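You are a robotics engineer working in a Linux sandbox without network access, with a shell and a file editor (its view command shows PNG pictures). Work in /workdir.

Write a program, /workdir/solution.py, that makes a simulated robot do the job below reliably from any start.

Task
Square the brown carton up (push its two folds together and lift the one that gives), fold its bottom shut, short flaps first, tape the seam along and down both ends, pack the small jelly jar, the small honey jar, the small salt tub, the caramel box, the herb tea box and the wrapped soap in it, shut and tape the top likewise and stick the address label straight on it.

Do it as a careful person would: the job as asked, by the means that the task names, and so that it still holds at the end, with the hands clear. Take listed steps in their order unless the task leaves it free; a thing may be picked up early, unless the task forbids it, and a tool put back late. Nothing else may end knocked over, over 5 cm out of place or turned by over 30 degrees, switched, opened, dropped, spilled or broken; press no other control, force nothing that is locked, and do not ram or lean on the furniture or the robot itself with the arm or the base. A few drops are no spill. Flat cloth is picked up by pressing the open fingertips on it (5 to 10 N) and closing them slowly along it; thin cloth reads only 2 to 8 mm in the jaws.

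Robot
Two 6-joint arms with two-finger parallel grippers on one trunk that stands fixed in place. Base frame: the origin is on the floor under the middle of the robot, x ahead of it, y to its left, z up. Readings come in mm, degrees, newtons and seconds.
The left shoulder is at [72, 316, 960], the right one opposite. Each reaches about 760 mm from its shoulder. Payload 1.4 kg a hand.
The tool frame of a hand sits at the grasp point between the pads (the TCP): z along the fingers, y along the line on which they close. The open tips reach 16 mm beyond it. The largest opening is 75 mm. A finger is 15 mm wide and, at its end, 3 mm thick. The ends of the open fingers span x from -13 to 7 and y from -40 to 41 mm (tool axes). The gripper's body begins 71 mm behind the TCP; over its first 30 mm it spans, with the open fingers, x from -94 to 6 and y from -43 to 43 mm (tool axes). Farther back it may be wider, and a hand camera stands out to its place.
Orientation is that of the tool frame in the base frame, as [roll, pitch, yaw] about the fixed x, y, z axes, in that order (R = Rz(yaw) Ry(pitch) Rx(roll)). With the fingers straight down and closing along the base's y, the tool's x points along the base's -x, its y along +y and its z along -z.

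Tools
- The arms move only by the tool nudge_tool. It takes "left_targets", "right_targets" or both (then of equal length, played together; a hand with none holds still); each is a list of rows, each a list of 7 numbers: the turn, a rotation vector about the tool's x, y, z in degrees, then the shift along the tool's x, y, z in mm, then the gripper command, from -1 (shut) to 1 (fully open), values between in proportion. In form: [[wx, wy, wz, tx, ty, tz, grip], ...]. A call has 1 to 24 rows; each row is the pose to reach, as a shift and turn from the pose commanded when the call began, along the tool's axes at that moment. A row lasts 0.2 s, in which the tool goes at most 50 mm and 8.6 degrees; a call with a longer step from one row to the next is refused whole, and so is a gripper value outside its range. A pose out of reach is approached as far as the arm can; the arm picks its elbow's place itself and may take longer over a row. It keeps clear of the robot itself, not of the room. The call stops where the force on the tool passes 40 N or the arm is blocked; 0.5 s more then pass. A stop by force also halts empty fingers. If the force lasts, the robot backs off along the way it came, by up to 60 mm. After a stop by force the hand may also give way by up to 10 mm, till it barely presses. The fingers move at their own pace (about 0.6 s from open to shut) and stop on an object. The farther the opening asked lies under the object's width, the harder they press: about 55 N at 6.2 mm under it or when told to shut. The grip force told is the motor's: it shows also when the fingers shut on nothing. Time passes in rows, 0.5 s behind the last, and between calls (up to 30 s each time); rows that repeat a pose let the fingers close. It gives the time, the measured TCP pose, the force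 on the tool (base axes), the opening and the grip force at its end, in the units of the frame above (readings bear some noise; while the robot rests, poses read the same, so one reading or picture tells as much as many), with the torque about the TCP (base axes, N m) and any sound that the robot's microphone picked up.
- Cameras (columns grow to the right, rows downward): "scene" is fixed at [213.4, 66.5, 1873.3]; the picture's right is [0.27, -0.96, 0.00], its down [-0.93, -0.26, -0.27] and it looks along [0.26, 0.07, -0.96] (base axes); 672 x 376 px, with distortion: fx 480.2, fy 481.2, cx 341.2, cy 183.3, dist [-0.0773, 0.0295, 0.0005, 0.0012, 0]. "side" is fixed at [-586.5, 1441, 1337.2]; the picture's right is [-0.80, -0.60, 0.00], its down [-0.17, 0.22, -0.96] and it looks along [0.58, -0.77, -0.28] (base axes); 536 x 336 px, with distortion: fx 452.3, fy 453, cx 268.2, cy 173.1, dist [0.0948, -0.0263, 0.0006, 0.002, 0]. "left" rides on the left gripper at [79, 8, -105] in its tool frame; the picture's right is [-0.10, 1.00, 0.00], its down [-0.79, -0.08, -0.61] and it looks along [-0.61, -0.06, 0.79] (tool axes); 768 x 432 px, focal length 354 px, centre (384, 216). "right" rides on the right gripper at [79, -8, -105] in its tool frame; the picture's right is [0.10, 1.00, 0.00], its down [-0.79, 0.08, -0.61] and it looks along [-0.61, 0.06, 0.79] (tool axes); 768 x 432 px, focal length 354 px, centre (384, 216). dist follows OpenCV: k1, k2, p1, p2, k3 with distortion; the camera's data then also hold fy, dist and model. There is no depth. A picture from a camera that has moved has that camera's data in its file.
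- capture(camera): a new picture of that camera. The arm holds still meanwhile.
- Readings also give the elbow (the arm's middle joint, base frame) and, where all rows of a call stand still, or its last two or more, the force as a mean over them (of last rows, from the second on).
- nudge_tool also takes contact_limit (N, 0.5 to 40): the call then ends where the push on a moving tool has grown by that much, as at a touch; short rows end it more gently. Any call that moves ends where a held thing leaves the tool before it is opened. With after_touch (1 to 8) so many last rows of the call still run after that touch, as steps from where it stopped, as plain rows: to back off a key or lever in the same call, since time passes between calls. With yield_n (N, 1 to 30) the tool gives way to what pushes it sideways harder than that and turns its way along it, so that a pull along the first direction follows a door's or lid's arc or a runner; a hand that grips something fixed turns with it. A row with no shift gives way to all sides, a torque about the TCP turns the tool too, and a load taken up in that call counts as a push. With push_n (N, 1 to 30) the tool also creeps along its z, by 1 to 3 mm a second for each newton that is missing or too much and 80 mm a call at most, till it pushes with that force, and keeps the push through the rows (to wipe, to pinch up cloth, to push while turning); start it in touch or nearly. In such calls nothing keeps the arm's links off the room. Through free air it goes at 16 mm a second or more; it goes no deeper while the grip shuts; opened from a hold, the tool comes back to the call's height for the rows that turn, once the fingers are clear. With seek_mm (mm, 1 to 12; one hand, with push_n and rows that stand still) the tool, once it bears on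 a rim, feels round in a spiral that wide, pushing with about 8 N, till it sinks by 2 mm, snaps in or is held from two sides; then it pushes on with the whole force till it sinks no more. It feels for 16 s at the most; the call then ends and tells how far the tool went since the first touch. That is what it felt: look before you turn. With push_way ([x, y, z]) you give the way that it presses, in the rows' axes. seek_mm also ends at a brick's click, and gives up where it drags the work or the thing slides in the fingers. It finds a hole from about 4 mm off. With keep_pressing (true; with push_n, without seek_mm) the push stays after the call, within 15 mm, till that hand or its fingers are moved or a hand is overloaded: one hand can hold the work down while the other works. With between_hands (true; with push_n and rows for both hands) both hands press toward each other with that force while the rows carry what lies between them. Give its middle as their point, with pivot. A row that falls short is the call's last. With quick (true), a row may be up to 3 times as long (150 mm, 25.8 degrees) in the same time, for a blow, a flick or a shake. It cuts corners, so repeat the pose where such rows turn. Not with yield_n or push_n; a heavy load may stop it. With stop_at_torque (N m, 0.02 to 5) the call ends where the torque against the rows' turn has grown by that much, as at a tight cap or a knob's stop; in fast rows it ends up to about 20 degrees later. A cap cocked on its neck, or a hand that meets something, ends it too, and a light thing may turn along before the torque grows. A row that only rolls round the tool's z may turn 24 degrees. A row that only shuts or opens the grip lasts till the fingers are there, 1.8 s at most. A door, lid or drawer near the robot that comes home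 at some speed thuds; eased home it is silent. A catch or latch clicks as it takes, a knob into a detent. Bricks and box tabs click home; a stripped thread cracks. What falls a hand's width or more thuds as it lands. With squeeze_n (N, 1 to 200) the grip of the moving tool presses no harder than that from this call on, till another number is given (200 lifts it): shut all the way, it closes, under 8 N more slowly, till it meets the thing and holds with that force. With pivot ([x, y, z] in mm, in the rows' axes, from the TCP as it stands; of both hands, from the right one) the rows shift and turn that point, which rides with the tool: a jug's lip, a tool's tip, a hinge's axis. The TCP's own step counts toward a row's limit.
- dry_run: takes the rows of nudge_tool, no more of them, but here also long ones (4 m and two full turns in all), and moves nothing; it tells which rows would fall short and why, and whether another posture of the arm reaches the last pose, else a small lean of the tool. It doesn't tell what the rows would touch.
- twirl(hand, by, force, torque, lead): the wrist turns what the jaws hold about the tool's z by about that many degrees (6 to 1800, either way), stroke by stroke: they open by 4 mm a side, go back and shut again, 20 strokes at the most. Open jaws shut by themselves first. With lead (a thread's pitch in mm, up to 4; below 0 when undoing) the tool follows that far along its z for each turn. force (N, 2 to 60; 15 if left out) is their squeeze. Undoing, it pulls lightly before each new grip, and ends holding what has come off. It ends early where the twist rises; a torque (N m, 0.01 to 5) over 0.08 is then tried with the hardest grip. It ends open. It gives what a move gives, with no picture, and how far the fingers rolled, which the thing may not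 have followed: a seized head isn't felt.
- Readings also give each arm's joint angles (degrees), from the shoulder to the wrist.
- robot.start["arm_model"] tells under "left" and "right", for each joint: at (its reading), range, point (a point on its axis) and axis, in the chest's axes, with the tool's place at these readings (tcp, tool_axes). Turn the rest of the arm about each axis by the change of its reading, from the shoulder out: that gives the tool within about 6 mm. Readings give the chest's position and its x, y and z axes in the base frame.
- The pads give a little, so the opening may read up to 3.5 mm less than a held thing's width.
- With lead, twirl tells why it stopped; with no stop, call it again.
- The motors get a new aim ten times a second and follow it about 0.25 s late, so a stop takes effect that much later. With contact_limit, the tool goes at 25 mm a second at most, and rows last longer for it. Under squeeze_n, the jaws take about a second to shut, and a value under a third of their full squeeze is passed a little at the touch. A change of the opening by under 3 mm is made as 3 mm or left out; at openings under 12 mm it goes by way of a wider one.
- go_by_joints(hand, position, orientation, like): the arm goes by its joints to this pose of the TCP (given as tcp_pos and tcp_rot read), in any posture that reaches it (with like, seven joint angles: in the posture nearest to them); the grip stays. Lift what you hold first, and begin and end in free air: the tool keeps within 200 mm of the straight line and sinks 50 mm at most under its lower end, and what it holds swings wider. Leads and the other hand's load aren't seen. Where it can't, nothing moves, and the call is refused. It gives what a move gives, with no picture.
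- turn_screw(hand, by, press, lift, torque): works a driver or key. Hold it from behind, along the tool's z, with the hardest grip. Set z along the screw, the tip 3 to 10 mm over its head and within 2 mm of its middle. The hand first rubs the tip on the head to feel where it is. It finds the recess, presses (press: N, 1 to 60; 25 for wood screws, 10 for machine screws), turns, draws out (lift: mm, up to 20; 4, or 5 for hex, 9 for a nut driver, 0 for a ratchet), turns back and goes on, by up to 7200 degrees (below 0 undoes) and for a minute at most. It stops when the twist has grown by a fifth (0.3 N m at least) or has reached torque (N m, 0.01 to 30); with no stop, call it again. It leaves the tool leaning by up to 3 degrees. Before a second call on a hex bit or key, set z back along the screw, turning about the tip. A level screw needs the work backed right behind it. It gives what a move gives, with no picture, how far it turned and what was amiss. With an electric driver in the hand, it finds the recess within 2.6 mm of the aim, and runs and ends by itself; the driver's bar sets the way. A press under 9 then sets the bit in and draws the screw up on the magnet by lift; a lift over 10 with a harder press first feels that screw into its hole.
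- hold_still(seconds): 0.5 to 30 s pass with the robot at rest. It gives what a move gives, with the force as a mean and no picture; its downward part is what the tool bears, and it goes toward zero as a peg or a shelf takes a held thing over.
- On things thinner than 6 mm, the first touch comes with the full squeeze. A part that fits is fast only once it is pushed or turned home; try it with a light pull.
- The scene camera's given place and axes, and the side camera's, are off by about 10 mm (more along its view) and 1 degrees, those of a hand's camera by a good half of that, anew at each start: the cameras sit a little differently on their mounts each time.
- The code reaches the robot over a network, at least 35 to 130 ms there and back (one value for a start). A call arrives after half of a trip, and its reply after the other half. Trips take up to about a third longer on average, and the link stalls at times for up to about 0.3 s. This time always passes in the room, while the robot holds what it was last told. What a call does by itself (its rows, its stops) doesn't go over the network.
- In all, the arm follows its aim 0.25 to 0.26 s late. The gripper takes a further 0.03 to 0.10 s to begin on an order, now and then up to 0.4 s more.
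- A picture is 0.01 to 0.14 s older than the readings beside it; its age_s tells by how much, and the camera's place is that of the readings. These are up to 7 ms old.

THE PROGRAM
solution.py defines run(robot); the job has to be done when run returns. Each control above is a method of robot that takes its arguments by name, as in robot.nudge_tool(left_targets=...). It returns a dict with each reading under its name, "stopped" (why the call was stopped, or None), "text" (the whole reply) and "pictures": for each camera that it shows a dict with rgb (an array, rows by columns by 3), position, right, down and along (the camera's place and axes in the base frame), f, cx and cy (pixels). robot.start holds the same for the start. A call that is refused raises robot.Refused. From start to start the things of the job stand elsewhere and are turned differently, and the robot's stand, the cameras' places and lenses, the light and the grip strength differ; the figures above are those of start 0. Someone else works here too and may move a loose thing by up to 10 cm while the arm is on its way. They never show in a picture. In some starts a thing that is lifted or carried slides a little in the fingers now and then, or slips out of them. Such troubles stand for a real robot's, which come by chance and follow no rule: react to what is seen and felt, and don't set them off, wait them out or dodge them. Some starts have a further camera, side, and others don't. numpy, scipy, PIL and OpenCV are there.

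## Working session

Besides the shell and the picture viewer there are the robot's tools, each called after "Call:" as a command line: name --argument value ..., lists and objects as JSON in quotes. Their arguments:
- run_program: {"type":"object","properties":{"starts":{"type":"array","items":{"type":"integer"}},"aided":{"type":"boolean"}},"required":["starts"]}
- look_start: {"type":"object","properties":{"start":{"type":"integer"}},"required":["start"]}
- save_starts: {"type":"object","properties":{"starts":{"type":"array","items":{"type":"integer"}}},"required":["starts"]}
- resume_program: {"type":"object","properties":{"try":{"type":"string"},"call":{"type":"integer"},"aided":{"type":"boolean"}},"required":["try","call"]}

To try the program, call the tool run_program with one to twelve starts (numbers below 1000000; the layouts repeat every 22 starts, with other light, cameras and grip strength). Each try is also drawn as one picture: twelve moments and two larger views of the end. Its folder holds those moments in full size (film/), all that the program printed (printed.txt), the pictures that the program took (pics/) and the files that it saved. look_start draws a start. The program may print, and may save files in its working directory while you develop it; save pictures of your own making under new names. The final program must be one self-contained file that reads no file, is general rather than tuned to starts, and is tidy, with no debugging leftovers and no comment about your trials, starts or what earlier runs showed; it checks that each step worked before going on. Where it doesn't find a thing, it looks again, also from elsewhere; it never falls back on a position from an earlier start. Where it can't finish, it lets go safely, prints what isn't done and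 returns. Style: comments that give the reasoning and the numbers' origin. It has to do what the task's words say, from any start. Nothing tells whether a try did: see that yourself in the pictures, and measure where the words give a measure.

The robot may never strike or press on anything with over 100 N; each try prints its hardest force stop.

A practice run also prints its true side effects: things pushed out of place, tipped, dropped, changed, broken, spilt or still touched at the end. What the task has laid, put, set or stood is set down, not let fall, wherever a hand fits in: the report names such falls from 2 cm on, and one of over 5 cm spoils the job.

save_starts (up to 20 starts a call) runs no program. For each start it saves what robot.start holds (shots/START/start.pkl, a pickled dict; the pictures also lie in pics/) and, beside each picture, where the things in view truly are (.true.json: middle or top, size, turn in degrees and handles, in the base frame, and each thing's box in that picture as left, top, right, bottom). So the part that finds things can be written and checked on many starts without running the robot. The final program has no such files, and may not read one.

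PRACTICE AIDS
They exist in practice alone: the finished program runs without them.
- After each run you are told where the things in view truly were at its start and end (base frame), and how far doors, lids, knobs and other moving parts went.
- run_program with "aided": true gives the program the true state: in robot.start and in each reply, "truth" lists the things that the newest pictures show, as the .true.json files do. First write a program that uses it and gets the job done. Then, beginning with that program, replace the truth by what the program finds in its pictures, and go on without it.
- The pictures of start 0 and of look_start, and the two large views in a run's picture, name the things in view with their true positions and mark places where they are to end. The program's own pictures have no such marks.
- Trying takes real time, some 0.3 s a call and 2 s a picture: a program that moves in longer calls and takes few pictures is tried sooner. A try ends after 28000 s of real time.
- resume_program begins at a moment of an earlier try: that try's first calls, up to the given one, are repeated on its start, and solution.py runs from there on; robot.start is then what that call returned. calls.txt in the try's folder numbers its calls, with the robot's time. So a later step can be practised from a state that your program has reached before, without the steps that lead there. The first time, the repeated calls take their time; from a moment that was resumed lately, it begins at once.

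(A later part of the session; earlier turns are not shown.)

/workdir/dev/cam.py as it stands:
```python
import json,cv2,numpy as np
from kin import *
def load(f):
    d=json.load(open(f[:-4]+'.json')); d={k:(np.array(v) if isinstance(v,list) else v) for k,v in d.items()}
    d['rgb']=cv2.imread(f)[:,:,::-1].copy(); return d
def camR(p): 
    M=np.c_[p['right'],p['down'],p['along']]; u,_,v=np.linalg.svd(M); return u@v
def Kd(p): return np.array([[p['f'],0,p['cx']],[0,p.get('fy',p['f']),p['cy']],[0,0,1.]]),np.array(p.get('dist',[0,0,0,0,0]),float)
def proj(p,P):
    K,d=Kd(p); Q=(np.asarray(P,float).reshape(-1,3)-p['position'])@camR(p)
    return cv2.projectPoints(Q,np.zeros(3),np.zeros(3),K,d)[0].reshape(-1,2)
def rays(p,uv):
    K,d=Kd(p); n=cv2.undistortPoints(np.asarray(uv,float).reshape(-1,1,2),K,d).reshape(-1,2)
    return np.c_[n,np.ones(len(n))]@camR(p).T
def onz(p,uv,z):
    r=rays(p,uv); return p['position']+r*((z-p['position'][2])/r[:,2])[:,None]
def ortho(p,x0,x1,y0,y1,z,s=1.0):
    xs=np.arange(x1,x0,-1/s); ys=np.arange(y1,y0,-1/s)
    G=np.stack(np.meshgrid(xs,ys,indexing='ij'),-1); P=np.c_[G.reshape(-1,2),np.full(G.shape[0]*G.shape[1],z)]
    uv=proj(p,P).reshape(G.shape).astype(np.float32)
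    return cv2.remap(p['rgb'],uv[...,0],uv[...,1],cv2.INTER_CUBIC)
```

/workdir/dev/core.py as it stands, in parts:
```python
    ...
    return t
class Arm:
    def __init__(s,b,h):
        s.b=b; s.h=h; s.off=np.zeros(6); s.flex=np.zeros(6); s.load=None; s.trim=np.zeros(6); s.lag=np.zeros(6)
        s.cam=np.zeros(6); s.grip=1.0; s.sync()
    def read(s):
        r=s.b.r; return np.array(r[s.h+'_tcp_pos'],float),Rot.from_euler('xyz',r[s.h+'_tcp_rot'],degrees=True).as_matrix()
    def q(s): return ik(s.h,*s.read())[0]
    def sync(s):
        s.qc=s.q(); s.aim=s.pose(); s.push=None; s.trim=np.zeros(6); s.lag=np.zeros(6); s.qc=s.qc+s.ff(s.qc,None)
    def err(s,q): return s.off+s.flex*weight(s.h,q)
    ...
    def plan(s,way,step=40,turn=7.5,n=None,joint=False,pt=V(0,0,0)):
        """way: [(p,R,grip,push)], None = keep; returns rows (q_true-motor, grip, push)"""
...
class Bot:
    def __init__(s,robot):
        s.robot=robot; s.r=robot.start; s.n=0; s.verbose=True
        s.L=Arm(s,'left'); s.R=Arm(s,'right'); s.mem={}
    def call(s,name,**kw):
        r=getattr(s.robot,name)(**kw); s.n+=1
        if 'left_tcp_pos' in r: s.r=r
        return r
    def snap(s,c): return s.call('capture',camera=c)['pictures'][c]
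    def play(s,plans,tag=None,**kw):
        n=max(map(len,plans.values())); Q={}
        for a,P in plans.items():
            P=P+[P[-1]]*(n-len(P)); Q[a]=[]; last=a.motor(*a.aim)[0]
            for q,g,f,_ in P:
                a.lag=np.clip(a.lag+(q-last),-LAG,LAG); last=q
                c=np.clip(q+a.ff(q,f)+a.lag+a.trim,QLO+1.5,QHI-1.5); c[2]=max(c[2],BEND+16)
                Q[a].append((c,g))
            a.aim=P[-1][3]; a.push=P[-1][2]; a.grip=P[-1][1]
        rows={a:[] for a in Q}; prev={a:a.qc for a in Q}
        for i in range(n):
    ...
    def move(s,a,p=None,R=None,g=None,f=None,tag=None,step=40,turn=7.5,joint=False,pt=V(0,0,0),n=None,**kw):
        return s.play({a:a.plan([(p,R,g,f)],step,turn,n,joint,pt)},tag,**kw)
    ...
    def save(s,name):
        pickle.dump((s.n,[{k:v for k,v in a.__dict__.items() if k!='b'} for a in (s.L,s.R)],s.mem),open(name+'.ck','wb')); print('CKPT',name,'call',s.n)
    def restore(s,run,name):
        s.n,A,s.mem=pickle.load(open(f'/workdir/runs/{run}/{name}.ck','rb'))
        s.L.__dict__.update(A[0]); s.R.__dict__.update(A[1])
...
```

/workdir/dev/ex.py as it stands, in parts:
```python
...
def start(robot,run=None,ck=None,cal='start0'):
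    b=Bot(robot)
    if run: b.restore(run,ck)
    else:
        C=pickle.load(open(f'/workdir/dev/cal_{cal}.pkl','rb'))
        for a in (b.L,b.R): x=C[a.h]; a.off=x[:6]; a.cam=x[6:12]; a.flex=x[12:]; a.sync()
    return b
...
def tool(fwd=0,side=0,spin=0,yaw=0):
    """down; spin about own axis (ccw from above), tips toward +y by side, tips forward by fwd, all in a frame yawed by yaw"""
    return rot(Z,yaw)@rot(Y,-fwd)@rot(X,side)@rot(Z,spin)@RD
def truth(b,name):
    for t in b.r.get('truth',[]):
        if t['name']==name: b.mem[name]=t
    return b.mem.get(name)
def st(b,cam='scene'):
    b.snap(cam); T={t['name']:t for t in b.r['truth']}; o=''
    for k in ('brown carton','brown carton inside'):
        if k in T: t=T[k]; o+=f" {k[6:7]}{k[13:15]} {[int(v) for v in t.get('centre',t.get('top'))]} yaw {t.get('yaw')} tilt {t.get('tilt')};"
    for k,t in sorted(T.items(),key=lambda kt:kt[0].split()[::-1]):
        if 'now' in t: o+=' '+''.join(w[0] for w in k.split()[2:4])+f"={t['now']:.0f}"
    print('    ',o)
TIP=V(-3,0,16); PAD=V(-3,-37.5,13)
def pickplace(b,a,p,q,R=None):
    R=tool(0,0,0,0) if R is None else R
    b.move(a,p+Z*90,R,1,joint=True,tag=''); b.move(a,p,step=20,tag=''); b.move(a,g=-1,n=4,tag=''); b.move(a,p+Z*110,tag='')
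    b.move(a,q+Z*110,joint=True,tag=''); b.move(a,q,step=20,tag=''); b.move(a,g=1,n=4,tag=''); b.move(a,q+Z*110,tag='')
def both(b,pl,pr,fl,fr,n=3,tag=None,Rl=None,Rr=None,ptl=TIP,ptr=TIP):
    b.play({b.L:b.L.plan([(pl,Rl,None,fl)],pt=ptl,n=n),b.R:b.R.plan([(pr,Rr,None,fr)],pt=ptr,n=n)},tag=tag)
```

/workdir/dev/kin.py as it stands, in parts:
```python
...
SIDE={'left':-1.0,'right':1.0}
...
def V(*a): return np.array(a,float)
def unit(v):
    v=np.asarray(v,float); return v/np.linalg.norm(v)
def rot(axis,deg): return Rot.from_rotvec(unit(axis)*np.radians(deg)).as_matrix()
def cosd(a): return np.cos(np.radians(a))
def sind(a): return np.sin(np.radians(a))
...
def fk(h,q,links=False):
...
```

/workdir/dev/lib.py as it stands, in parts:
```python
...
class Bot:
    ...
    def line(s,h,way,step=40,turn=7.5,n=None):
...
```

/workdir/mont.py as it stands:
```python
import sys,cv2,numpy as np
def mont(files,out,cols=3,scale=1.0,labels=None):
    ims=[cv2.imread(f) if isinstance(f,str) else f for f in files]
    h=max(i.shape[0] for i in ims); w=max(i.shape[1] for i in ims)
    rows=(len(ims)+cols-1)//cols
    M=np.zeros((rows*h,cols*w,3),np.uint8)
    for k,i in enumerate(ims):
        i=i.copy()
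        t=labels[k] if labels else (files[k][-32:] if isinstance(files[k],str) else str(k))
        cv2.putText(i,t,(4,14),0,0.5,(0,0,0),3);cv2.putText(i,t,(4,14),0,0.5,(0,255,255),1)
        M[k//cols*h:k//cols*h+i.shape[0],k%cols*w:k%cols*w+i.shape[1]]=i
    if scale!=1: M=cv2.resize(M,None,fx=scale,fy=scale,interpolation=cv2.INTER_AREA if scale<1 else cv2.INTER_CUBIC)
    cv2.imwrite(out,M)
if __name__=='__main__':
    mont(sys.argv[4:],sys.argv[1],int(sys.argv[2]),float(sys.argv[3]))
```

View /workdir/v/a.png

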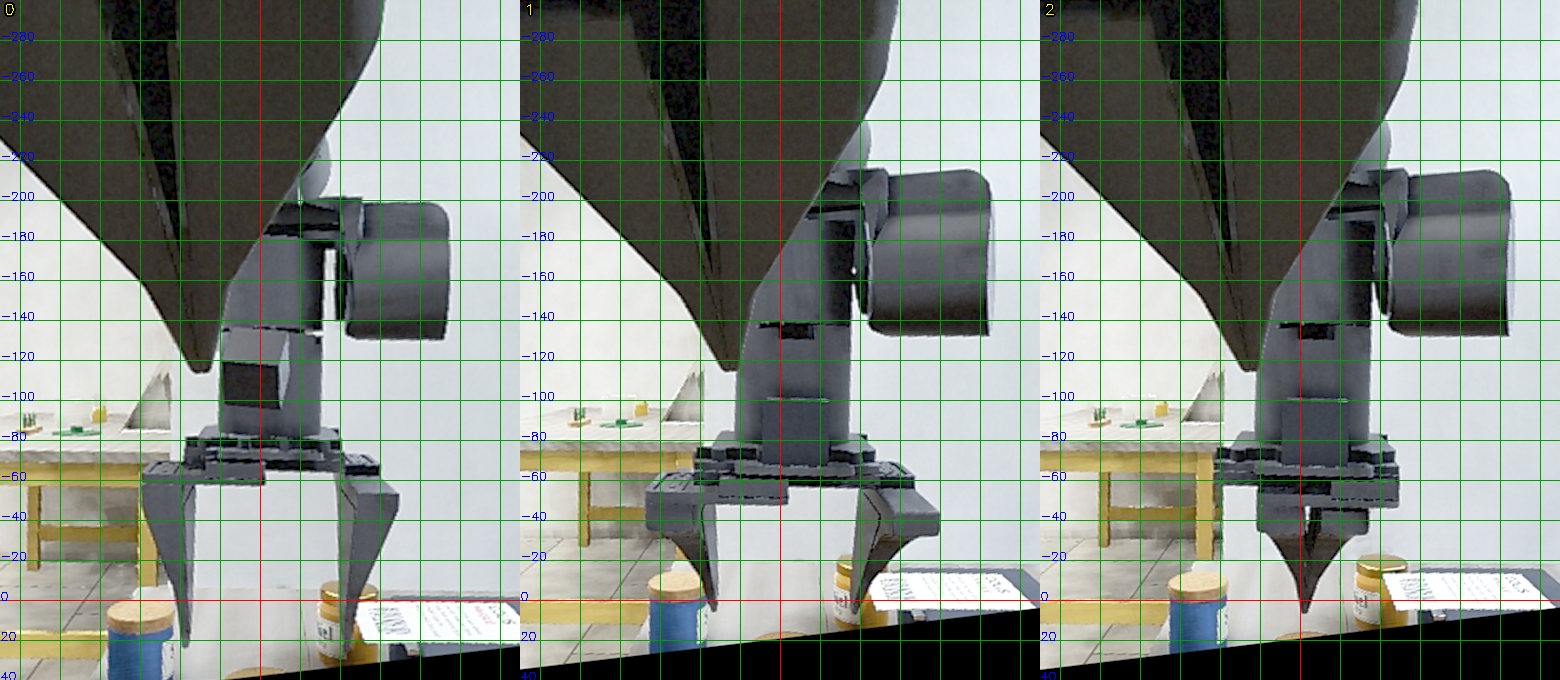

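```bash
cd /workdir/dev; cat > /tmp/p.py <<'E'
import sys; sys.path[:0]=['/workdir/dev','/workdir']
from cam import *
from mont import mont
ims=[]
for n in (6,9,17,21):
    p=load(f'/workdir/shots/{n}/pics/000_scene.png'); s=.7
    im=ortho(p,-150,350,-550,550,893,s)[:,:,::-1].copy()
    for x in (0,50,100,150,200): cv2.line(im,(0,int((350-x)*s)),(2000,int((350-x)*s)),(0,255,0) if x==150 else (0,90,0),1)
    for y in(300,-300): cv2.circle(im,(int((550-y)*s),int(290*s)),25,(0,0,255),1)
    ims.append(im)
mont(ims,'/workdir/v/a.png',2,1)
E
python3 /tmp/p.py
```

```text
(no output)
```

View /workdir/v/a.png

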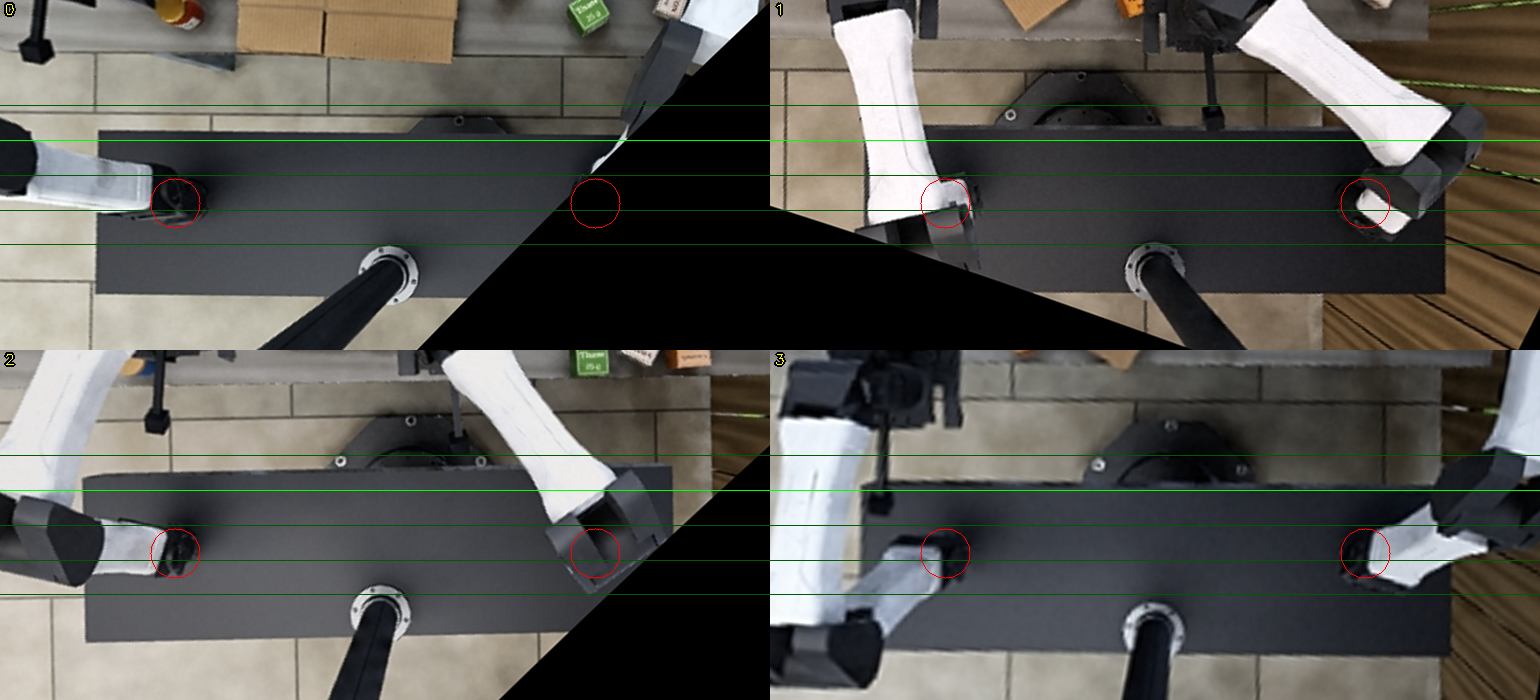

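```bash
cd /workdir; python3 - <<'E'
s=open('dev/core.py').read()
s=s.replace("class Arm:",'''def spheres(h,q,gap):
    S,E,P,W,T,R=fk(h,q,True); g=gap/2; o=[]
    for k in (1,-1):
        o+=[(-3,k*(g+2),10,5),(-5,k*(g+4),-3,8),(-8,k*(g+7),-20,12),(-25,k*(g+8),-35,13),(-8,k*(g+12),-47,15),(-42,k*(g+12),-54,15),(-76,k*(g+12),-56,15),(-14,k*25,-72,20),(-74,k*25,-72,20)]
    o+=[(-44,0,-100,32),(-44,0,-135,32),(-44,0,-166,34),(82,-8*SIDE[h],-108,20),(10,0,-135,8),(45,0,-128,8)]
    o=np.array(o,float); x5=(R@rot(Z,-SIDE[h]*q[5]))[:,0]
    c=[W-70*x5,(W+P)/2-30*x5]+[P+(E-P)*t for t in (0,.2,.4,.6,.8,1)]+[E+(S-E)*t for t in (.2,.4,.6)]
    return np.r_[T+o[:,:3]@R.T,c],np.r_[o[:,3],40,38,38,36,36,36,42,52,42,36,36]
NAMES='tip f1 f2 f3 root root root plate plate'.split()*2+'m6 m6 m6 cam rod rod m5 m5 P fore fore fore fore elbow up up up'.split()
def boxdist(c,box):
    d=abs((c-box[0])@box[2])-box[1]; return np.linalg.norm(np.maximum(d,0),axis=-1)+np.minimum(d.max(-1),0)
class Arm:''')
s=s.replace("s.mem={}\n","s.mem={}; s.obst={'mount':(V(42,0,872),V(123,420,23),np.eye(3))}\n",1)
s=s.replace("        n=max(map(len,plans.values())); Q={}\n",'''        n=max(map(len,plans.values())); Q={}; worst={}
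        for i in range(n):
            B={}
            for a in (s.L,s.R):
                q,g=(plans[a][min(i,len(plans[a])-1)][:2]) if a in plans else (a.q(),a.grip)
                B[a]=c,r=spheres(a.h,q+a.err(q),(g+1)*37.5)
                if a not in plans: continue
                D={k:boxdist(c,v)-r for k,v in s.obst.items()}; D['table']=np.where(np.isin(NAMES,('tip','f1','f2')),99,c[:,2]-r-720)
                for k,d in D.items():
                    if d.min()<worst.get((a.h,k),(4,))[0]: worst[a.h,k]=(d.min().round(),NAMES[d.argmin()])
            d=np.linalg.norm(B[s.L][0][:,None]-B[s.R][0],axis=-1)-B[s.L][1][:,None]-B[s.R][1]
            if d.min()<worst.get('arms',(10,))[0]: worst['arms']=(d.min().round(),[NAMES[j] for j in np.unravel_index(d.argmin(),d.shape)])
        if worst: print('  CLEAR',s.n,{k:(float(v[0]),v[1]) for k,v in worst.items()})
''')
s=s.replace("for a in (s.L,s.R)],s.mem)","for a in (s.L,s.R)],(s.mem,s.obst))").replace("s.n,A,s.mem=pickle","s.n,A,(s.mem,s.obst)=pickle")
open('dev/core.py','w').write(s)
E
cat > dev/job.py <<'E'
from ex import *
CAP=V(-3,-10,2)
def prep17(b):
    L,R=b.L,b.R
    b.obst['feeder']=(V(570,335,757),V(75,55,39),np.eye(3)); b.obst['gun']=(V(590,-310,749),V(154,63,29),rot(Z,45))
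    b.move(L,V(433,266,900),tool(),1,joint=True,tag=''); b.snap('left'); b.move(L,V(433,266,850),tag=''); b.snap('left')
    pickplace(b,L,V(*truth(b,'small jelly jar')['centre'])+Z*10,V(330,560,762))
    b.move(R,V(485,-30,800),tool(15),1,joint=True,pt=TIP,tag=''); b.move(R,V(485,-30,732),pt=TIP,step=20,tag='')
    b.move(R,f=V(0,0,-4),pt=TIP,n=2,tag=''); b.move(R,V(455,-130,732),f=V(0,-2,-4),pt=TIP,step=15,tag=''); b.move(R,V(455,-130,800),f=0*X,pt=TIP,step=20,tag=''); st(b)
def square(b):
    L,R=b.L,b.R
    c=V(*truth(b,'brown carton inside')['top']); yl=c[1]+110; x=c[0]+45
    def fold(th): return V(x,yl-220-150*cosd(th),724+150*sind(th))
    def diag(th): return unit(V(0,220+150*cosd(th),-150*sind(th)))
    b.move(L,V(x,yl+20,780),tool(5,-35),-1,joint=True,pt=TIP,tag=''); b.move(R,V(x,yl-390,780),tool(5,0),-1,joint=True,pt=TIP,tag='')
    both(b,V(x,yl+15,725),V(x,yl-385,722),None,None,tag='')
    both(b,V(x,yl+3,725),V(x,yl-373,722),V(0,-3,-2),V(0,3,-1),tag='')
    both(b,None,None,V(0,-12,-3),V(0,12,-1),tag=''); both(b,None,V(x,yl-373,745),None,V(0,12,0),tag='')
    for f in (16,20,24,28):
        both(b,None,None,V(0,-f,-3),V(0,f,0),tag=''); st(b)
        if truth(b,'brown carton left wall')['now']>4: print('opened at',f); break
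    for th,f in ((13,16),(22,14),(32,12),(45,9),(60,7),(75,5),(90,4),(100,3)):
        d=diag(th)
        both(b,None,fold(th)+V(0,-4,-10),V(0,-f*d[1],-1),d*f,n=4,tag='',Rl=tool(5,-max(35,th-62)),Rr=tool(5+th/5,-th/10))
    st(b)
    b.play({R:R.plan([(fold(th)+V(0,-4,-10),None,None,0*X) for th in (85,70,55,40)]+[(fold(40)+V(0,-30,40),)],pt=TIP,step=15)},tag=''); st(b)
    th=truth(b,'brown carton left wall')['now']
    b.move(R,fold(th)+V(0,-30,40),tool(15,35),1,pt=CAP,tag=''); b.move(R,fold(th)+V(0,-4,4),pt=CAP,step=15,tag='')
    for th,f in ((60,5),(75,4),(90,3)):
        d=diag(th); both(b,None,fold(th)+V(0,-4,4),V(0,-f*d[1],-1),d*f,n=4,tag='',ptr=CAP)
    both(b,None,fold(105)+V(0,-4,4),V(0,-1,-1),V(0,1.5,-5),n=4,ptr=CAP,tag=''); st(b)
    b.move(L,V(x,yl+90,850),tool(5,-30),f=0*X,pt=TIP,tag='')
    b.play({R:R.plan([(fold(th)+V(0,-4,4),tool(22,35),None,V(0,0,-5)) for th in (120,135)],pt=CAP,step=10)}); st(b)
    b.call('hold_still',seconds=15)
    b.play({R:R.plan([(fold(th)+V(0,-4,4),None,None,V(0,0,0)) for th in (120,105,90)]+[(fold(85)+V(0,-50,60),)],pt=CAP,step=10)},tag=''); st(b)
def tip_up(b,c,r,zc,h):
    """c: middle of the walls; pinch r in front of it, end with the middle at height zc"""
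    L,R=b.L,b.R; p=c-X*r
    for a,k in ((L,1),(R,-1)):
        b.move(a,p+V(0,k*150,100),tool(30,-35*k),-1,joint=True,pt=TIP,tag='')
    both(b,p+Y*135,p-Y*135,None,None,n=6,Rl=tool(50,-35),Rr=tool(50,35))
    both(b,p+Y*117,p-Y*117,None,None,tag=''); both(b,None,None,V(0,-4,0),V(0,4,0)); st(b)
    for t,z in ((.33,.6),(.66,.95),(1,1)):
        q=p+(V(c[0],c[1],h)-p)*V(t,t,z)
        both(b,q+Y*117,q-Y*117,None,None,n=5,Rl=tool(50-t*35,-35),Rr=tool(50-t*35,35),tag=''); st(b)
    q=V(c[0],c[1],zc+r)
    both(b,q+Y*117,q-Y*117,None,None,n=5); st(b)
    both(b,None,None,0*X,0*X,tag=''); both(b,q+Y*150,q-Y*150,None,None,tag=''); st(b)
E
cat > solution.py <<'E'
import sys; sys.path.insert(0,'/workdir/dev')
from job import *
def run(robot):
    b=start(robot,cal='start17'); L,R=b.L,b.R
    prep17(b); square(b); b.save('square')
    c=V(*truth(b,'brown carton')['centre'])+Z*77
    tip_up(b,c,35,847,925); b.save('up')
E
```

```text
(no output)
```

Call:
run_program --starts '[17]' --aided true

```text
start 17: the program ran to its end; ended at 102 s after 71 calls; force stops 0; side effects: none; picture: runs/021_start17/film.png
truly, at the start (base frame, mm): brown carton middle [485.0, 75.0, 722.0], turned -90.0 degrees; small jelly jar middle [433.0, 266.0, 751.0], turned -35.0 degrees; brown carton inside top [440.0, 75.0, 798.0], turned -90.0 degrees; small honey jar middle [507.0, 452.0, 751.0], turned -70.0 degrees; small salt tub middle [341.0, 399.0, 750.0], turned 109.0 degrees; caramel box middle [333.0, -496.0, 750.0], turned 93.0 degrees; herb tea box middle [327.0, -334.0, 752.0], turned -88.0 degrees; wrapped soap middle [347.0, -421.0, 737.0], turned 63.0 degrees; address label middle [555.0, 335.0, 795.0], turned -90.0 degrees; brown carton back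 bottom flap middle [396.0, -75.0, 731.0], turned to 0.0 degrees (shut 90.0, open 0.0); brown carton left bottom flap middle [400.0, 110.0, 728.0], turned to 0.0 degrees (shut 90.0, open 0.0); brown carton front bottom flap middle [396.0, 75.0, 722.0], turned to 0.0 degrees (shut 90.0, open 0.0); brown carton back wall middle [485.0, -75.0, 731.0], turned to 178.0 degrees (shut 90.0, open 0.0); brown carton left wall middle [485.0, 110.0, 728.0], turned to 2.0 degrees (shut 90.0, open 0.0); label feeder middle [581.0, 335.0, 757.0], turned -90.0 degrees; brown carton back top flap middle [574.0, -75.0, 731.0], turned to 0.0 degrees (shut 90.0, open 0.0)
truly, at the end (base frame, mm): brown carton middle [410.0, 51.0, 846.0], turned -74.0 degrees; small jelly jar middle [336.0, 551.0, 751.0], turned -34.0 degrees; brown carton inside top [484.0, 72.0, 891.0], turned -74.0 degrees; small honey jar middle [507.0, 452.0, 751.0], turned -70.0 degrees; small salt tub middle [341.0, 399.0, 750.0], turned 109.0 degrees; caramel box middle [333.0, -496.0, 750.0], turned 93.0 degrees; herb tea box middle [327.0, -334.0, 752.0], turned -88.0 degrees; wrapped soap middle [347.0, -421.0, 737.0], turned 63.0 degrees; address label middle [555.0, 335.0, 795.0], turned -90.0 degrees; brown carton left wall middle [456.0, 145.0, 846.0], turned to 63.0 degrees (shut 90.0, open 0.0); brown carton left bottom flap middle [456.0, 144.0, 931.0], turned to 1.5 degrees (shut 90.0, open 0.0); brown carton right bottom flap middle [516.0, -70.0, 931.0], turned to 1.5 degrees (shut 90.0, open 0.0); brown carton right wall middle [516.0, -71.0, 846.0], turned to 63.0 degrees (shut 90.0, open 0.0); brown carton left top flap middle [456.0, 144.0, 762.0], turned to 0.7 degrees (shut 90.0, open 0.0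); brown carton right top flap middle [516.0, -71.0, 762.0], turned to 0.0 degrees (shut 90.0, open 0.0); brown carton front bottom flap middle [410.0, 51.0, 935.0], turned to 0.2 degrees (shut 90.0, open 0.0)
truly, parts that move: brown carton back bottom flap turns from 90 (shut) to 0 (open) degrees: 0 at the start, 0 to 0 on the way, -0 at the end; brown carton left bottom flap turns from 90 (shut) to 0 (open) degrees: 0 at the start, 0 to 1.5 on the way, 1.5 at the end; brown carton front bottom flap turns from 90 (shut) to 0 (open) degrees: 0 at the start, 0 to 0.2 on the way, 0.2 at the end; brown carton back wall turns from 90 (shut) to 0 (open) degrees: 178 at the start, 53.6 to 178 on the way, 113.6 at the end; brown carton left wall turns from 90 (shut) to 0 (open) degrees: 2 at the start, 2 to 126.4 on the way, 63 at the end; brown carton back top flap turns from 90 (shut) to 0 (open) degrees: 0 at the start, 0 to 0 on the way, 0 at the end; brown carton left top flap turns from 90 (shut) to 0 (open) degrees: 0 at the start, 0 to 0.7 on the way, 0.7 at the end; brown carton front top flap turns from 90 (shut) to 0 (open) degrees: 0 at the start, 0 to 0 on the way, 0 at the end
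      c [471, 25, 722] yaw -90.0 tilt 0; cin [426, 25, 798] yaw -90.0 tilt None; bb=0 fb=0 lb=0 bt=0 ft=-0 bw=178 lw=2
      c [471, 27, 730] yaw -90.0 tilt 4; cin [426, 33, 806] yaw -90.0 tilt None; bb=0 fb=-0 lb=0 ft=0 lt=0 bw=178 lw=2
      c [471, 27, 730] yaw -90.0 tilt 4; cin [426, 33, 806] yaw -90.0 tilt None; bb=0 fb=-0 lb=0 ft=0 lt=0 bw=178 lw=2
      c [471, 26, 722] yaw -90.0 tilt 0; cin [426, 27, 799] yaw -90.0 tilt None; bb=-0 fb=0 lb=-0 ft=-0 lt=0 bw=167 lw=13
opened at 24
      c [472, 24, 724] yaw -91.0 tilt 1; cin [427, 24, 800] yaw -91.0 tilt None; bb=-0 fb=0 lb=-0 ft=0 lt=1 bw=77 lw=103
      c [473, 24, 722] yaw -90.0 tilt 0; cin [428, 24, 799] yaw -90.0 tilt None; fb=0 lb=-0 ft=0 lt=1 bw=137 lw=43 rw=43
      c [474, 16, 723] yaw -88.0 tilt 1; cin [429, 14, 800] yaw -88.0 tilt None; bb=-0 lb=-0 rb=0 bt=0 lt=1 bw=80 lw=100
#50 r p[464 18 843] err[-1 -6 3] 2deg felt[ 1.9 3.8 -8.8] gap 74.9
      c [476, 46, 725] yaw -89.0 tilt 2; cin [431, 43, 802] yaw -89.0 tilt None; lb=-0 rb=0 lt=1 rt=0 bw=55 lw=125 rw=125
      c [474, 44, 722] yaw -89.0 tilt 0; cin [429, 44, 798] yaw -89.0 tilt None; lb=-0 rb=0 lt=1 bw=100 lw=80 rw=80
CKPT square call 54
#57 l p[424 188 804] err[-3 -0 -1] 0deg felt[ 1.5 -1.3 -1.6] gap 0.0
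#57 r p[ 425 -102 804] err[-2 -2 -1] 0deg felt[ 3.7 3.1 -4.3] gap 0.0
#59 l p[422 168 803] err[-5 -3 -3] 1deg felt[ 0.2 -3.7 0.1] gap 0.0
#59 r p[426 -80 805] err[-1 3 0] 0deg felt[ 1.4 4.9 -1.8] gap 0.0
      c [476, 53, 722] yaw -90.0 tilt 0; cin [431, 53, 799] yaw -90.0 tilt None; bb=-0 lb=-0 rb=0 lt=1 rt=0 lw=80 rw=80
      c [444, 45, 784] yaw -91.0 tilt 28; cin [441, 48, 873] yaw -91.0 tilt None; bb=-0 lb=-0 rb=0 lt=1 rt=0 lw=84 rw=84
      c [371, 47, 897] yaw -91.0 tilt 110; cin [459, 46, 912] yaw -91.0 tilt None; fb=0 lb=-0 rb=0 lt=1 rt=0 lw=85 rw=85
      c [405, 51, 851] yaw -78.0 tilt 92; cin [482, 67, 893] yaw -78.0 tilt None; bb=-0 fb=0 lb=1 rb=3 bw=114 lw=66 rw=66
#67 l p[467 157 909] err[ -1 -13 15] 4deg felt[ 1.2 -2.8 -3.2] gap 0.0
#67 r p[466 -70 905] err[-1 13 11] 3deg felt[ 0  1.5 -0.6] gap 0.0
      c [410, 51, 846] yaw -74.0 tilt 90; cin [484, 72, 891] yaw -74.0 tilt None; bb=-0 fb=0 lb=2 rb=2 lt=1 lw=63 rw=63
      c [410, 51, 846] yaw -74.0 tilt 90; cin [484, 72, 891] yaw -74.0 tilt None; fb=0 lb=2 rb=2 lt=1 rt=0 lw=63 rw=63
CKPT up call 71
```

```bash
cd /workdir; ls runs/021*/pics | tail -24 | grep png | tr '\n' ' '; python3 - <<'E'
import cv2,glob
from mont import mont
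fs=sorted(glob.glob('runs/021*/pics/*scene.png'))[-6:]
mont([cv2.imread(f)[20:270,220:470] for f in fs],'v/a.png',3,2)
E
```

```text
035_scene.png 046_scene.png 048_scene.png 056_scene.png 059_scene.png 063_scene.png 070_scene.png 072_scene.png 074_scene.png 076_scene.png 078_scene.png 081_scene.png 
```

View /workdir/v/a.png

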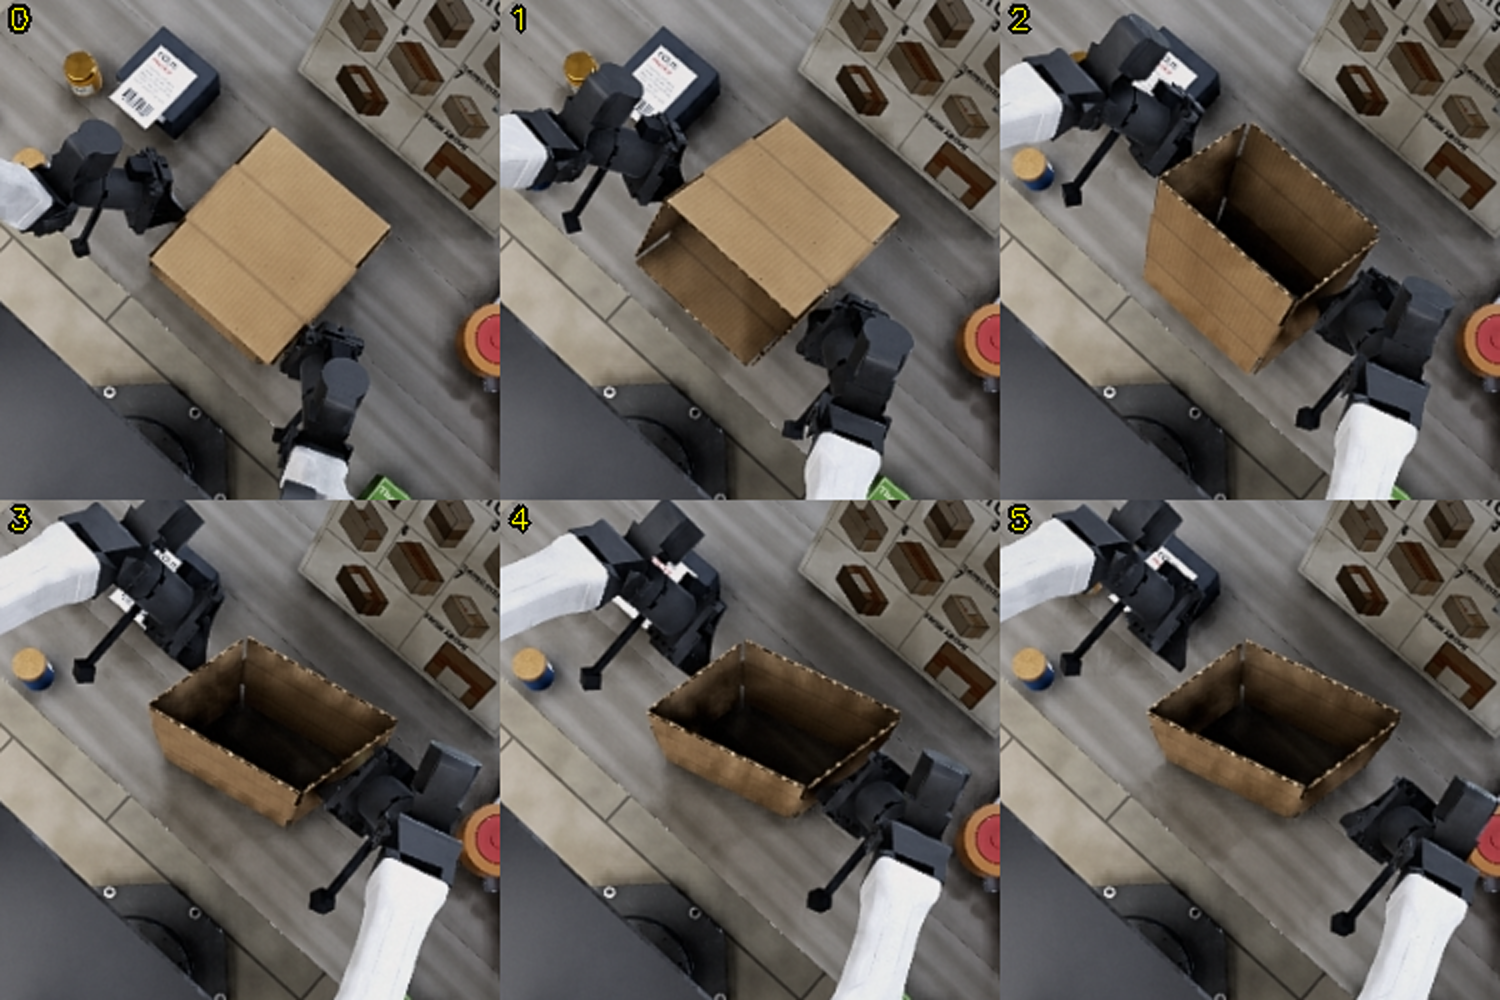

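```bash
cd /workdir
cat >> dev/job.py <<'E'
def carton(b):
    for c in ('scene','left','right'):
        if c!='scene': b.snap(c)
        for k in ('brown carton left wall','brown carton right wall','brown carton'):
            if any(t['name']==k for t in b.r['truth']): truth(b,k); b.mem['t'+k]=b.n
        if all(b.mem.get('t'+k,-9)>b.n-3 for k in ('brown carton left wall','brown carton right wall','brown carton')): break
    cl,cr,cf=[V(*b.mem[k]['centre']) for k in ('brown carton left wall','brown carton right wall','brown carton')]
    C=(cl+cr)/2; a=unit((cl-cr)*V(1,1,0)); d=unit((cf-C)*V(1,1,0))
    if a[1]<0: a=-a
    if d[0]<0: d=-d
    return C,a,d
def az(v): return np.degrees(np.arctan2(v[1],v[0]))
E
cat > solution.py <<'E'
import sys; sys.path.insert(0,'/workdir/dev')
from job import *
def run(robot):
    b=start(robot,'021_start17','up'); L,R=b.L,b.R
    C,a,d=carton(b); n=np.cross(Z,d); yaw=az(d); print(C,a,d)
    def P(k,t,r=60,o=5): return C+k*110*a+Z*47+r*(Z*cosd(t)-k*n*sind(t))+o*(k*n*cosd(t)+Z*sind(t))
    def T(k): return rot(Y,-20)@tool(0,-30*k,-90*k,yaw)
    for h,k in((L,1),(R,-1)): b.move(h,P(k,0,60,40),T(k),.3,joint=True,pt=TIP)
    for t in (0,30,60,90,110,130):
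        both(b,P(1,t),P(-1,t),None,None,n=4,tag=None if t>80 else ''); st(b)
    b.snap('left'); b.save('short')
    both(b,P(1,90,60,20),P(-1,90,60,20),None,None,n=4,tag='');  both(b,P(1,30,80,30),P(-1,30,80,30),None,None,n=4,tag=''); st(b)
    b.call('hold_still',seconds=10); st(b)
E
```

```text
(no output)
```

Call:
resume_program --try "runs/021_start17" --call 71 --aided true

```text
start 17: the program ran to its end; ended at 131 s after 20 calls; force stops 0; side effects: parcel left bottom is still touched; picture: runs/022_start17/film.png
truly, at the start (base frame, mm): brown carton middle [485.0, 75.0, 722.0], turned -90.0 degrees; small jelly jar middle [433.0, 266.0, 751.0], turned -35.0 degrees; brown carton inside top [440.0, 75.0, 798.0], turned -90.0 degrees; small honey jar middle [507.0, 452.0, 751.0], turned -70.0 degrees; small salt tub middle [341.0, 399.0, 750.0], turned 109.0 degrees; caramel box middle [333.0, -496.0, 750.0], turned 93.0 degrees; herb tea box middle [327.0, -334.0, 752.0], turned -88.0 degrees; wrapped soap middle [347.0, -421.0, 737.0], turned 63.0 degrees; address label middle [555.0, 335.0, 795.0], turned -90.0 degrees; brown carton back bottom flap middle [396.0, -75.0, 731.0], turned to 0.0 degrees (shut 90.0, open 0.0); brown carton left bottom flap middle [400.0, 110.0, 728.0], turned to 0.0 degrees (shut 90.0, open 0.0); brown carton front bottom flap middle [396.0, 75.0, 722.0], turned to 0.0 degrees (shut 90.0, open 0.0); brown carton back wall middle [485.0, -75.0, 731.0], turned to 178.0 degrees (shut 90.0, open 0.0); brown carton left wall middle [485.0, 110.0, 728.0], turned to 2.0 degrees (shut 90.0, open 0.0); label feeder middle [581.0, 335.0, 757.0], turned -90.0 degrees; brown carton back top flap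 middle [574.0, -75.0, 731.0], turned to 0.0 degrees (shut 90.0, open 0.0)
truly, at the end (base frame, mm): brown carton middle [419.0, 59.0, 850.0], turned -43.0 degrees; small jelly jar middle [336.0, 551.0, 751.0], turned -34.0 degrees; brown carton inside top [467.0, 108.0, 907.0], turned -43.0 degrees; small honey jar middle [507.0, 452.0, 751.0], turned -70.0 degrees; small salt tub middle [341.0, 399.0, 750.0], turned 109.0 degrees; caramel box middle [333.0, -496.0, 750.0], turned 93.0 degrees; herb tea box middle [327.0, -334.0, 752.0], turned -88.0 degrees; wrapped soap middle [347.0, -421.0, 737.0], turned 63.0 degrees; address label middle [555.0, 335.0, 795.0], turned -90.0 degrees; brown carton left bottom flap middle [407.0, 124.0, 945.0], turned to 6.1 degrees (shut 90.0, open 0.0); brown carton right bottom flap middle [569.0, -24.0, 936.0], turned to 1.4 degrees (shut 90.0, open 0.0); brown carton front bottom flap middle [409.0, 44.0, 937.0], turned to -5.3 degrees (shut 90.0, open 0.0); brown carton left wall middle [414.0, 140.0, 862.0], turned to 45.5 degrees (shut 90.0, open 0.0); brown carton back bottom flap middle [564.0, 56.0, 952.0], turned to -1.4 degrees (shut 90.0, open 0.0); brown carton right wall middle [576.0, -13.0, 852.0], turned to 45.5 degrees (shut 90.0, open 0.0); brown carton back wall middle [571.0, 68.0, 864.0], turned to 134.5 degrees (shut 90.0, open 0.0)
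truly, parts that move: brown carton back bottom flap turns from 90 (shut) to 0 (open) degrees: 0 at the start, -3.5 to 0 on the way, -1.4 at the end; brown carton left bottom flap turns from 90 (shut) to 0 (open) degrees: 0 at the start, 0 to 17.5 on the way, 6.1 at the end; brown carton front bottom flap turns from 90 (shut) to 0 (open) degrees: 0 at the start, -16.8 to 0.2 on the way, -5.3 at the end; brown carton back wall turns from 90 (shut) to 0 (open) degrees: 178 at the start, 53.6 to 178 on the way, 134.5 at the end; brown carton left wall turns from 90 (shut) to 0 (open) degrees: 2 at the start, 2 to 126.4 on the way, 45.5 at the end; brown carton back top flap turns from 90 (shut) to 0 (open) degrees: 0 at the start, 0 to 0 on the way, 0 at the end; brown carton left top flap turns from 90 (shut) to 0 (open) degrees: 0 at the start, 0 to 0.7 on the way, 0.7 at the end; brown carton front top flap turns from 90 (shut) to 0 (open) degrees: 0 at the start, -0.1 to 0 on the way, 0 at the end
[486.  37. 846.] [-0.3  1.   0. ] [ 1.  -0.2 -0. ]
#72 l p[460 193 964] err[-2 1 -1] 0deg felt[-0.1 0.1 -0.2] gap 48.5
#73 r p[ 500 -120 959] err[-2 -1 -5] 1deg felt[-0.8 -0.6 2 ] gap 48.8
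      c [409, 43, 846] yaw -74.0 tilt 90; cin [483, 64, 891] yaw -74.0 tilt None; bb=-0 fb=0 lb=3 rb=2 bw=114 lw=66 rw=66
      c [424, 38, 846] yaw -64.0 tilt 90; cin [493, 72, 891] yaw -64.0 tilt None; bb=-3 fb=-4 lb=12 ft=0 lt=1 bw=120 lw=60
      c [434, 37, 846] yaw -47.0 tilt 90; cin [490, 89, 891] yaw -47.0 tilt None; bb=-4 fb=-9 lb=14 rb=7 lt=1 bw=137 lw=43
#80 l p[442 107 925] err[-1 12 15] 1deg felt[ 5.9 -5.9 -11.6] gap 48.5
#80 r p[560 -40 964] err[ 39 -19 55] 12deg felt[ 1.3 5.8 -9.9] gap 47.9
      c [435, 35, 846] yaw -34.0 tilt 90; cin [477, 99, 891] yaw -34.0 tilt None; bb=-2 fb=-12 lb=15 rb=4 lt=1 bw=148 lw=32
#82 l p[447 103 921] err[ 3 7 32] 3deg felt[ 10.1 -8.1 -18.6] gap 48.5
#82 r p[566 -36 962] err[ 46 -14 74] 14deg felt[ 3.8  6.8 -13.1] gap 47.9
      c [438, 39, 846] yaw -32.0 tilt 90; cin [479, 104, 891] yaw -32.0 tilt None; bb=-2 fb=-15 lb=17 rb=3 bw=154 lw=26 rw=26
#84 l p[453 102 913] err[ 7 -4 42] 5deg felt[ 11.3 -8.2 -20.1] gap 48.5
#84 r p[572 -33 954] err[54 -2 85] 17deg felt[ 3.4  5.9 -13.6] gap 47.9
      c [446, 51, 842] yaw -32.0 tilt 86; cin [484, 113, 893] yaw -32.0 tilt None; bb=-2 fb=-17 lb=18 rb=3 bw=162 lw=18 rw=18
CKPT short call 86
      c [418, 60, 850] yaw -43.0 tilt 80; cin [466, 108, 907] yaw -43.0 tilt None; bb=-1 fb=-5 lb=6 rb=1 bw=135 lw=45 rw=45
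      c [419, 60, 850] yaw -43.0 tilt 81; cin [467, 108, 907] yaw -43.0 tilt None; bb=-1 fb=-5 lb=6 rb=1 bw=134 lw=46 rw=46
```

```bash
cd /workdir; python3 - <<'E'
s=open('dev/job.py').read()
s=s.replace("V(0,0,-5)) for th in (120,135)","V(0,0,-8)) for th in (120,135)").replace("V(0,1.5,-5),n=4","V(0,1,-7),n=4").replace("seconds=15","seconds=25")
i=s.index("def tip_up"); j=s.index("def carton")
s=s[:i]+'''def tip_up(b,c,r,zc,h,dx=0):
    """c: middle of the walls; pinch r in front of it, end with the middle at height zc"""
    L,R=b.L,b.R; p=c-X*r
    for a,k in ((L,1),(R,-1)):
        b.move(a,p+V(0,k*150,100),tool(20,-48*k),-1,joint=True,pt=TIP,tag='')
    both(b,p+Y*135,p-Y*135,None,None,n=6,tag='')
    both(b,p+Y*117,p-Y*117,None,None,tag=''); both(b,None,None,V(0,-3,0),V(0,3,0)); st(b)
    for t,z in ((.33,.6),(.66,.85),(1,1)):
        q=p+(V(c[0]+dx,c[1],h)-p)*V(t,t,z)
        both(b,q+Y*117,q-Y*117,None,None,n=7,tag=''); st(b)
    q=V(c[0]+dx,c[1],zc+r)
    both(b,q+Y*117,q-Y*117,None,None,n=5); st(b)
    both(b,None,None,0*X,0*X,tag=''); both(b,q+Y*150,q-Y*150,None,None,tag=''); st(b)
'''+s[j:]+'''
def short_flaps(b,tops=(0,30,60,90,110,130),g=.3):
    L,R=b.L,b.R
    C,a,d=carton(b); yaw=az(a)-90; print(C,a,d)
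    def P(k,t,r=60,o=5): return C+k*110*a+Z*47+r*(Z*cosd(t)-k*a*sind(t))+o*(k*a*cosd(t)+Z*sind(t))
    def T(k): return tool(0,-30*k,-90*k,yaw)
    for h,k in((L,1),(R,-1)): b.move(h,P(k,0,60,40),T(k),g,joint=True,pt=TIP,tag='')
    for t in tops:
        both(b,P(1,t),P(-1,t),None,None,n=4,tag=None if t>80 else ''); st(b)
    b.snap('left'); b.save('short')
    both(b,P(1,90,60,20),P(-1,90,60,20),None,None,n=4,tag='');  both(b,P(1,30,80,30),P(-1,30,80,30),None,None,n=4,tag=''); st(b)
'''
open('dev/job.py','w').write(s)
E
cat > solution.py <<'E'
import sys; sys.path.insert(0,'/workdir/dev')
from job import *
def run(robot):
    b=start(robot,cal='start17'); L,R=b.L,b.R
    prep17(b); square(b); b.save('square')
    c=V(*truth(b,'brown carton')['centre'])+Z*77
    tip_up(b,c,38,847,915,-30); b.save('up')
    short_flaps(b); b.save('rel')
E
```

```text
(no output)
```

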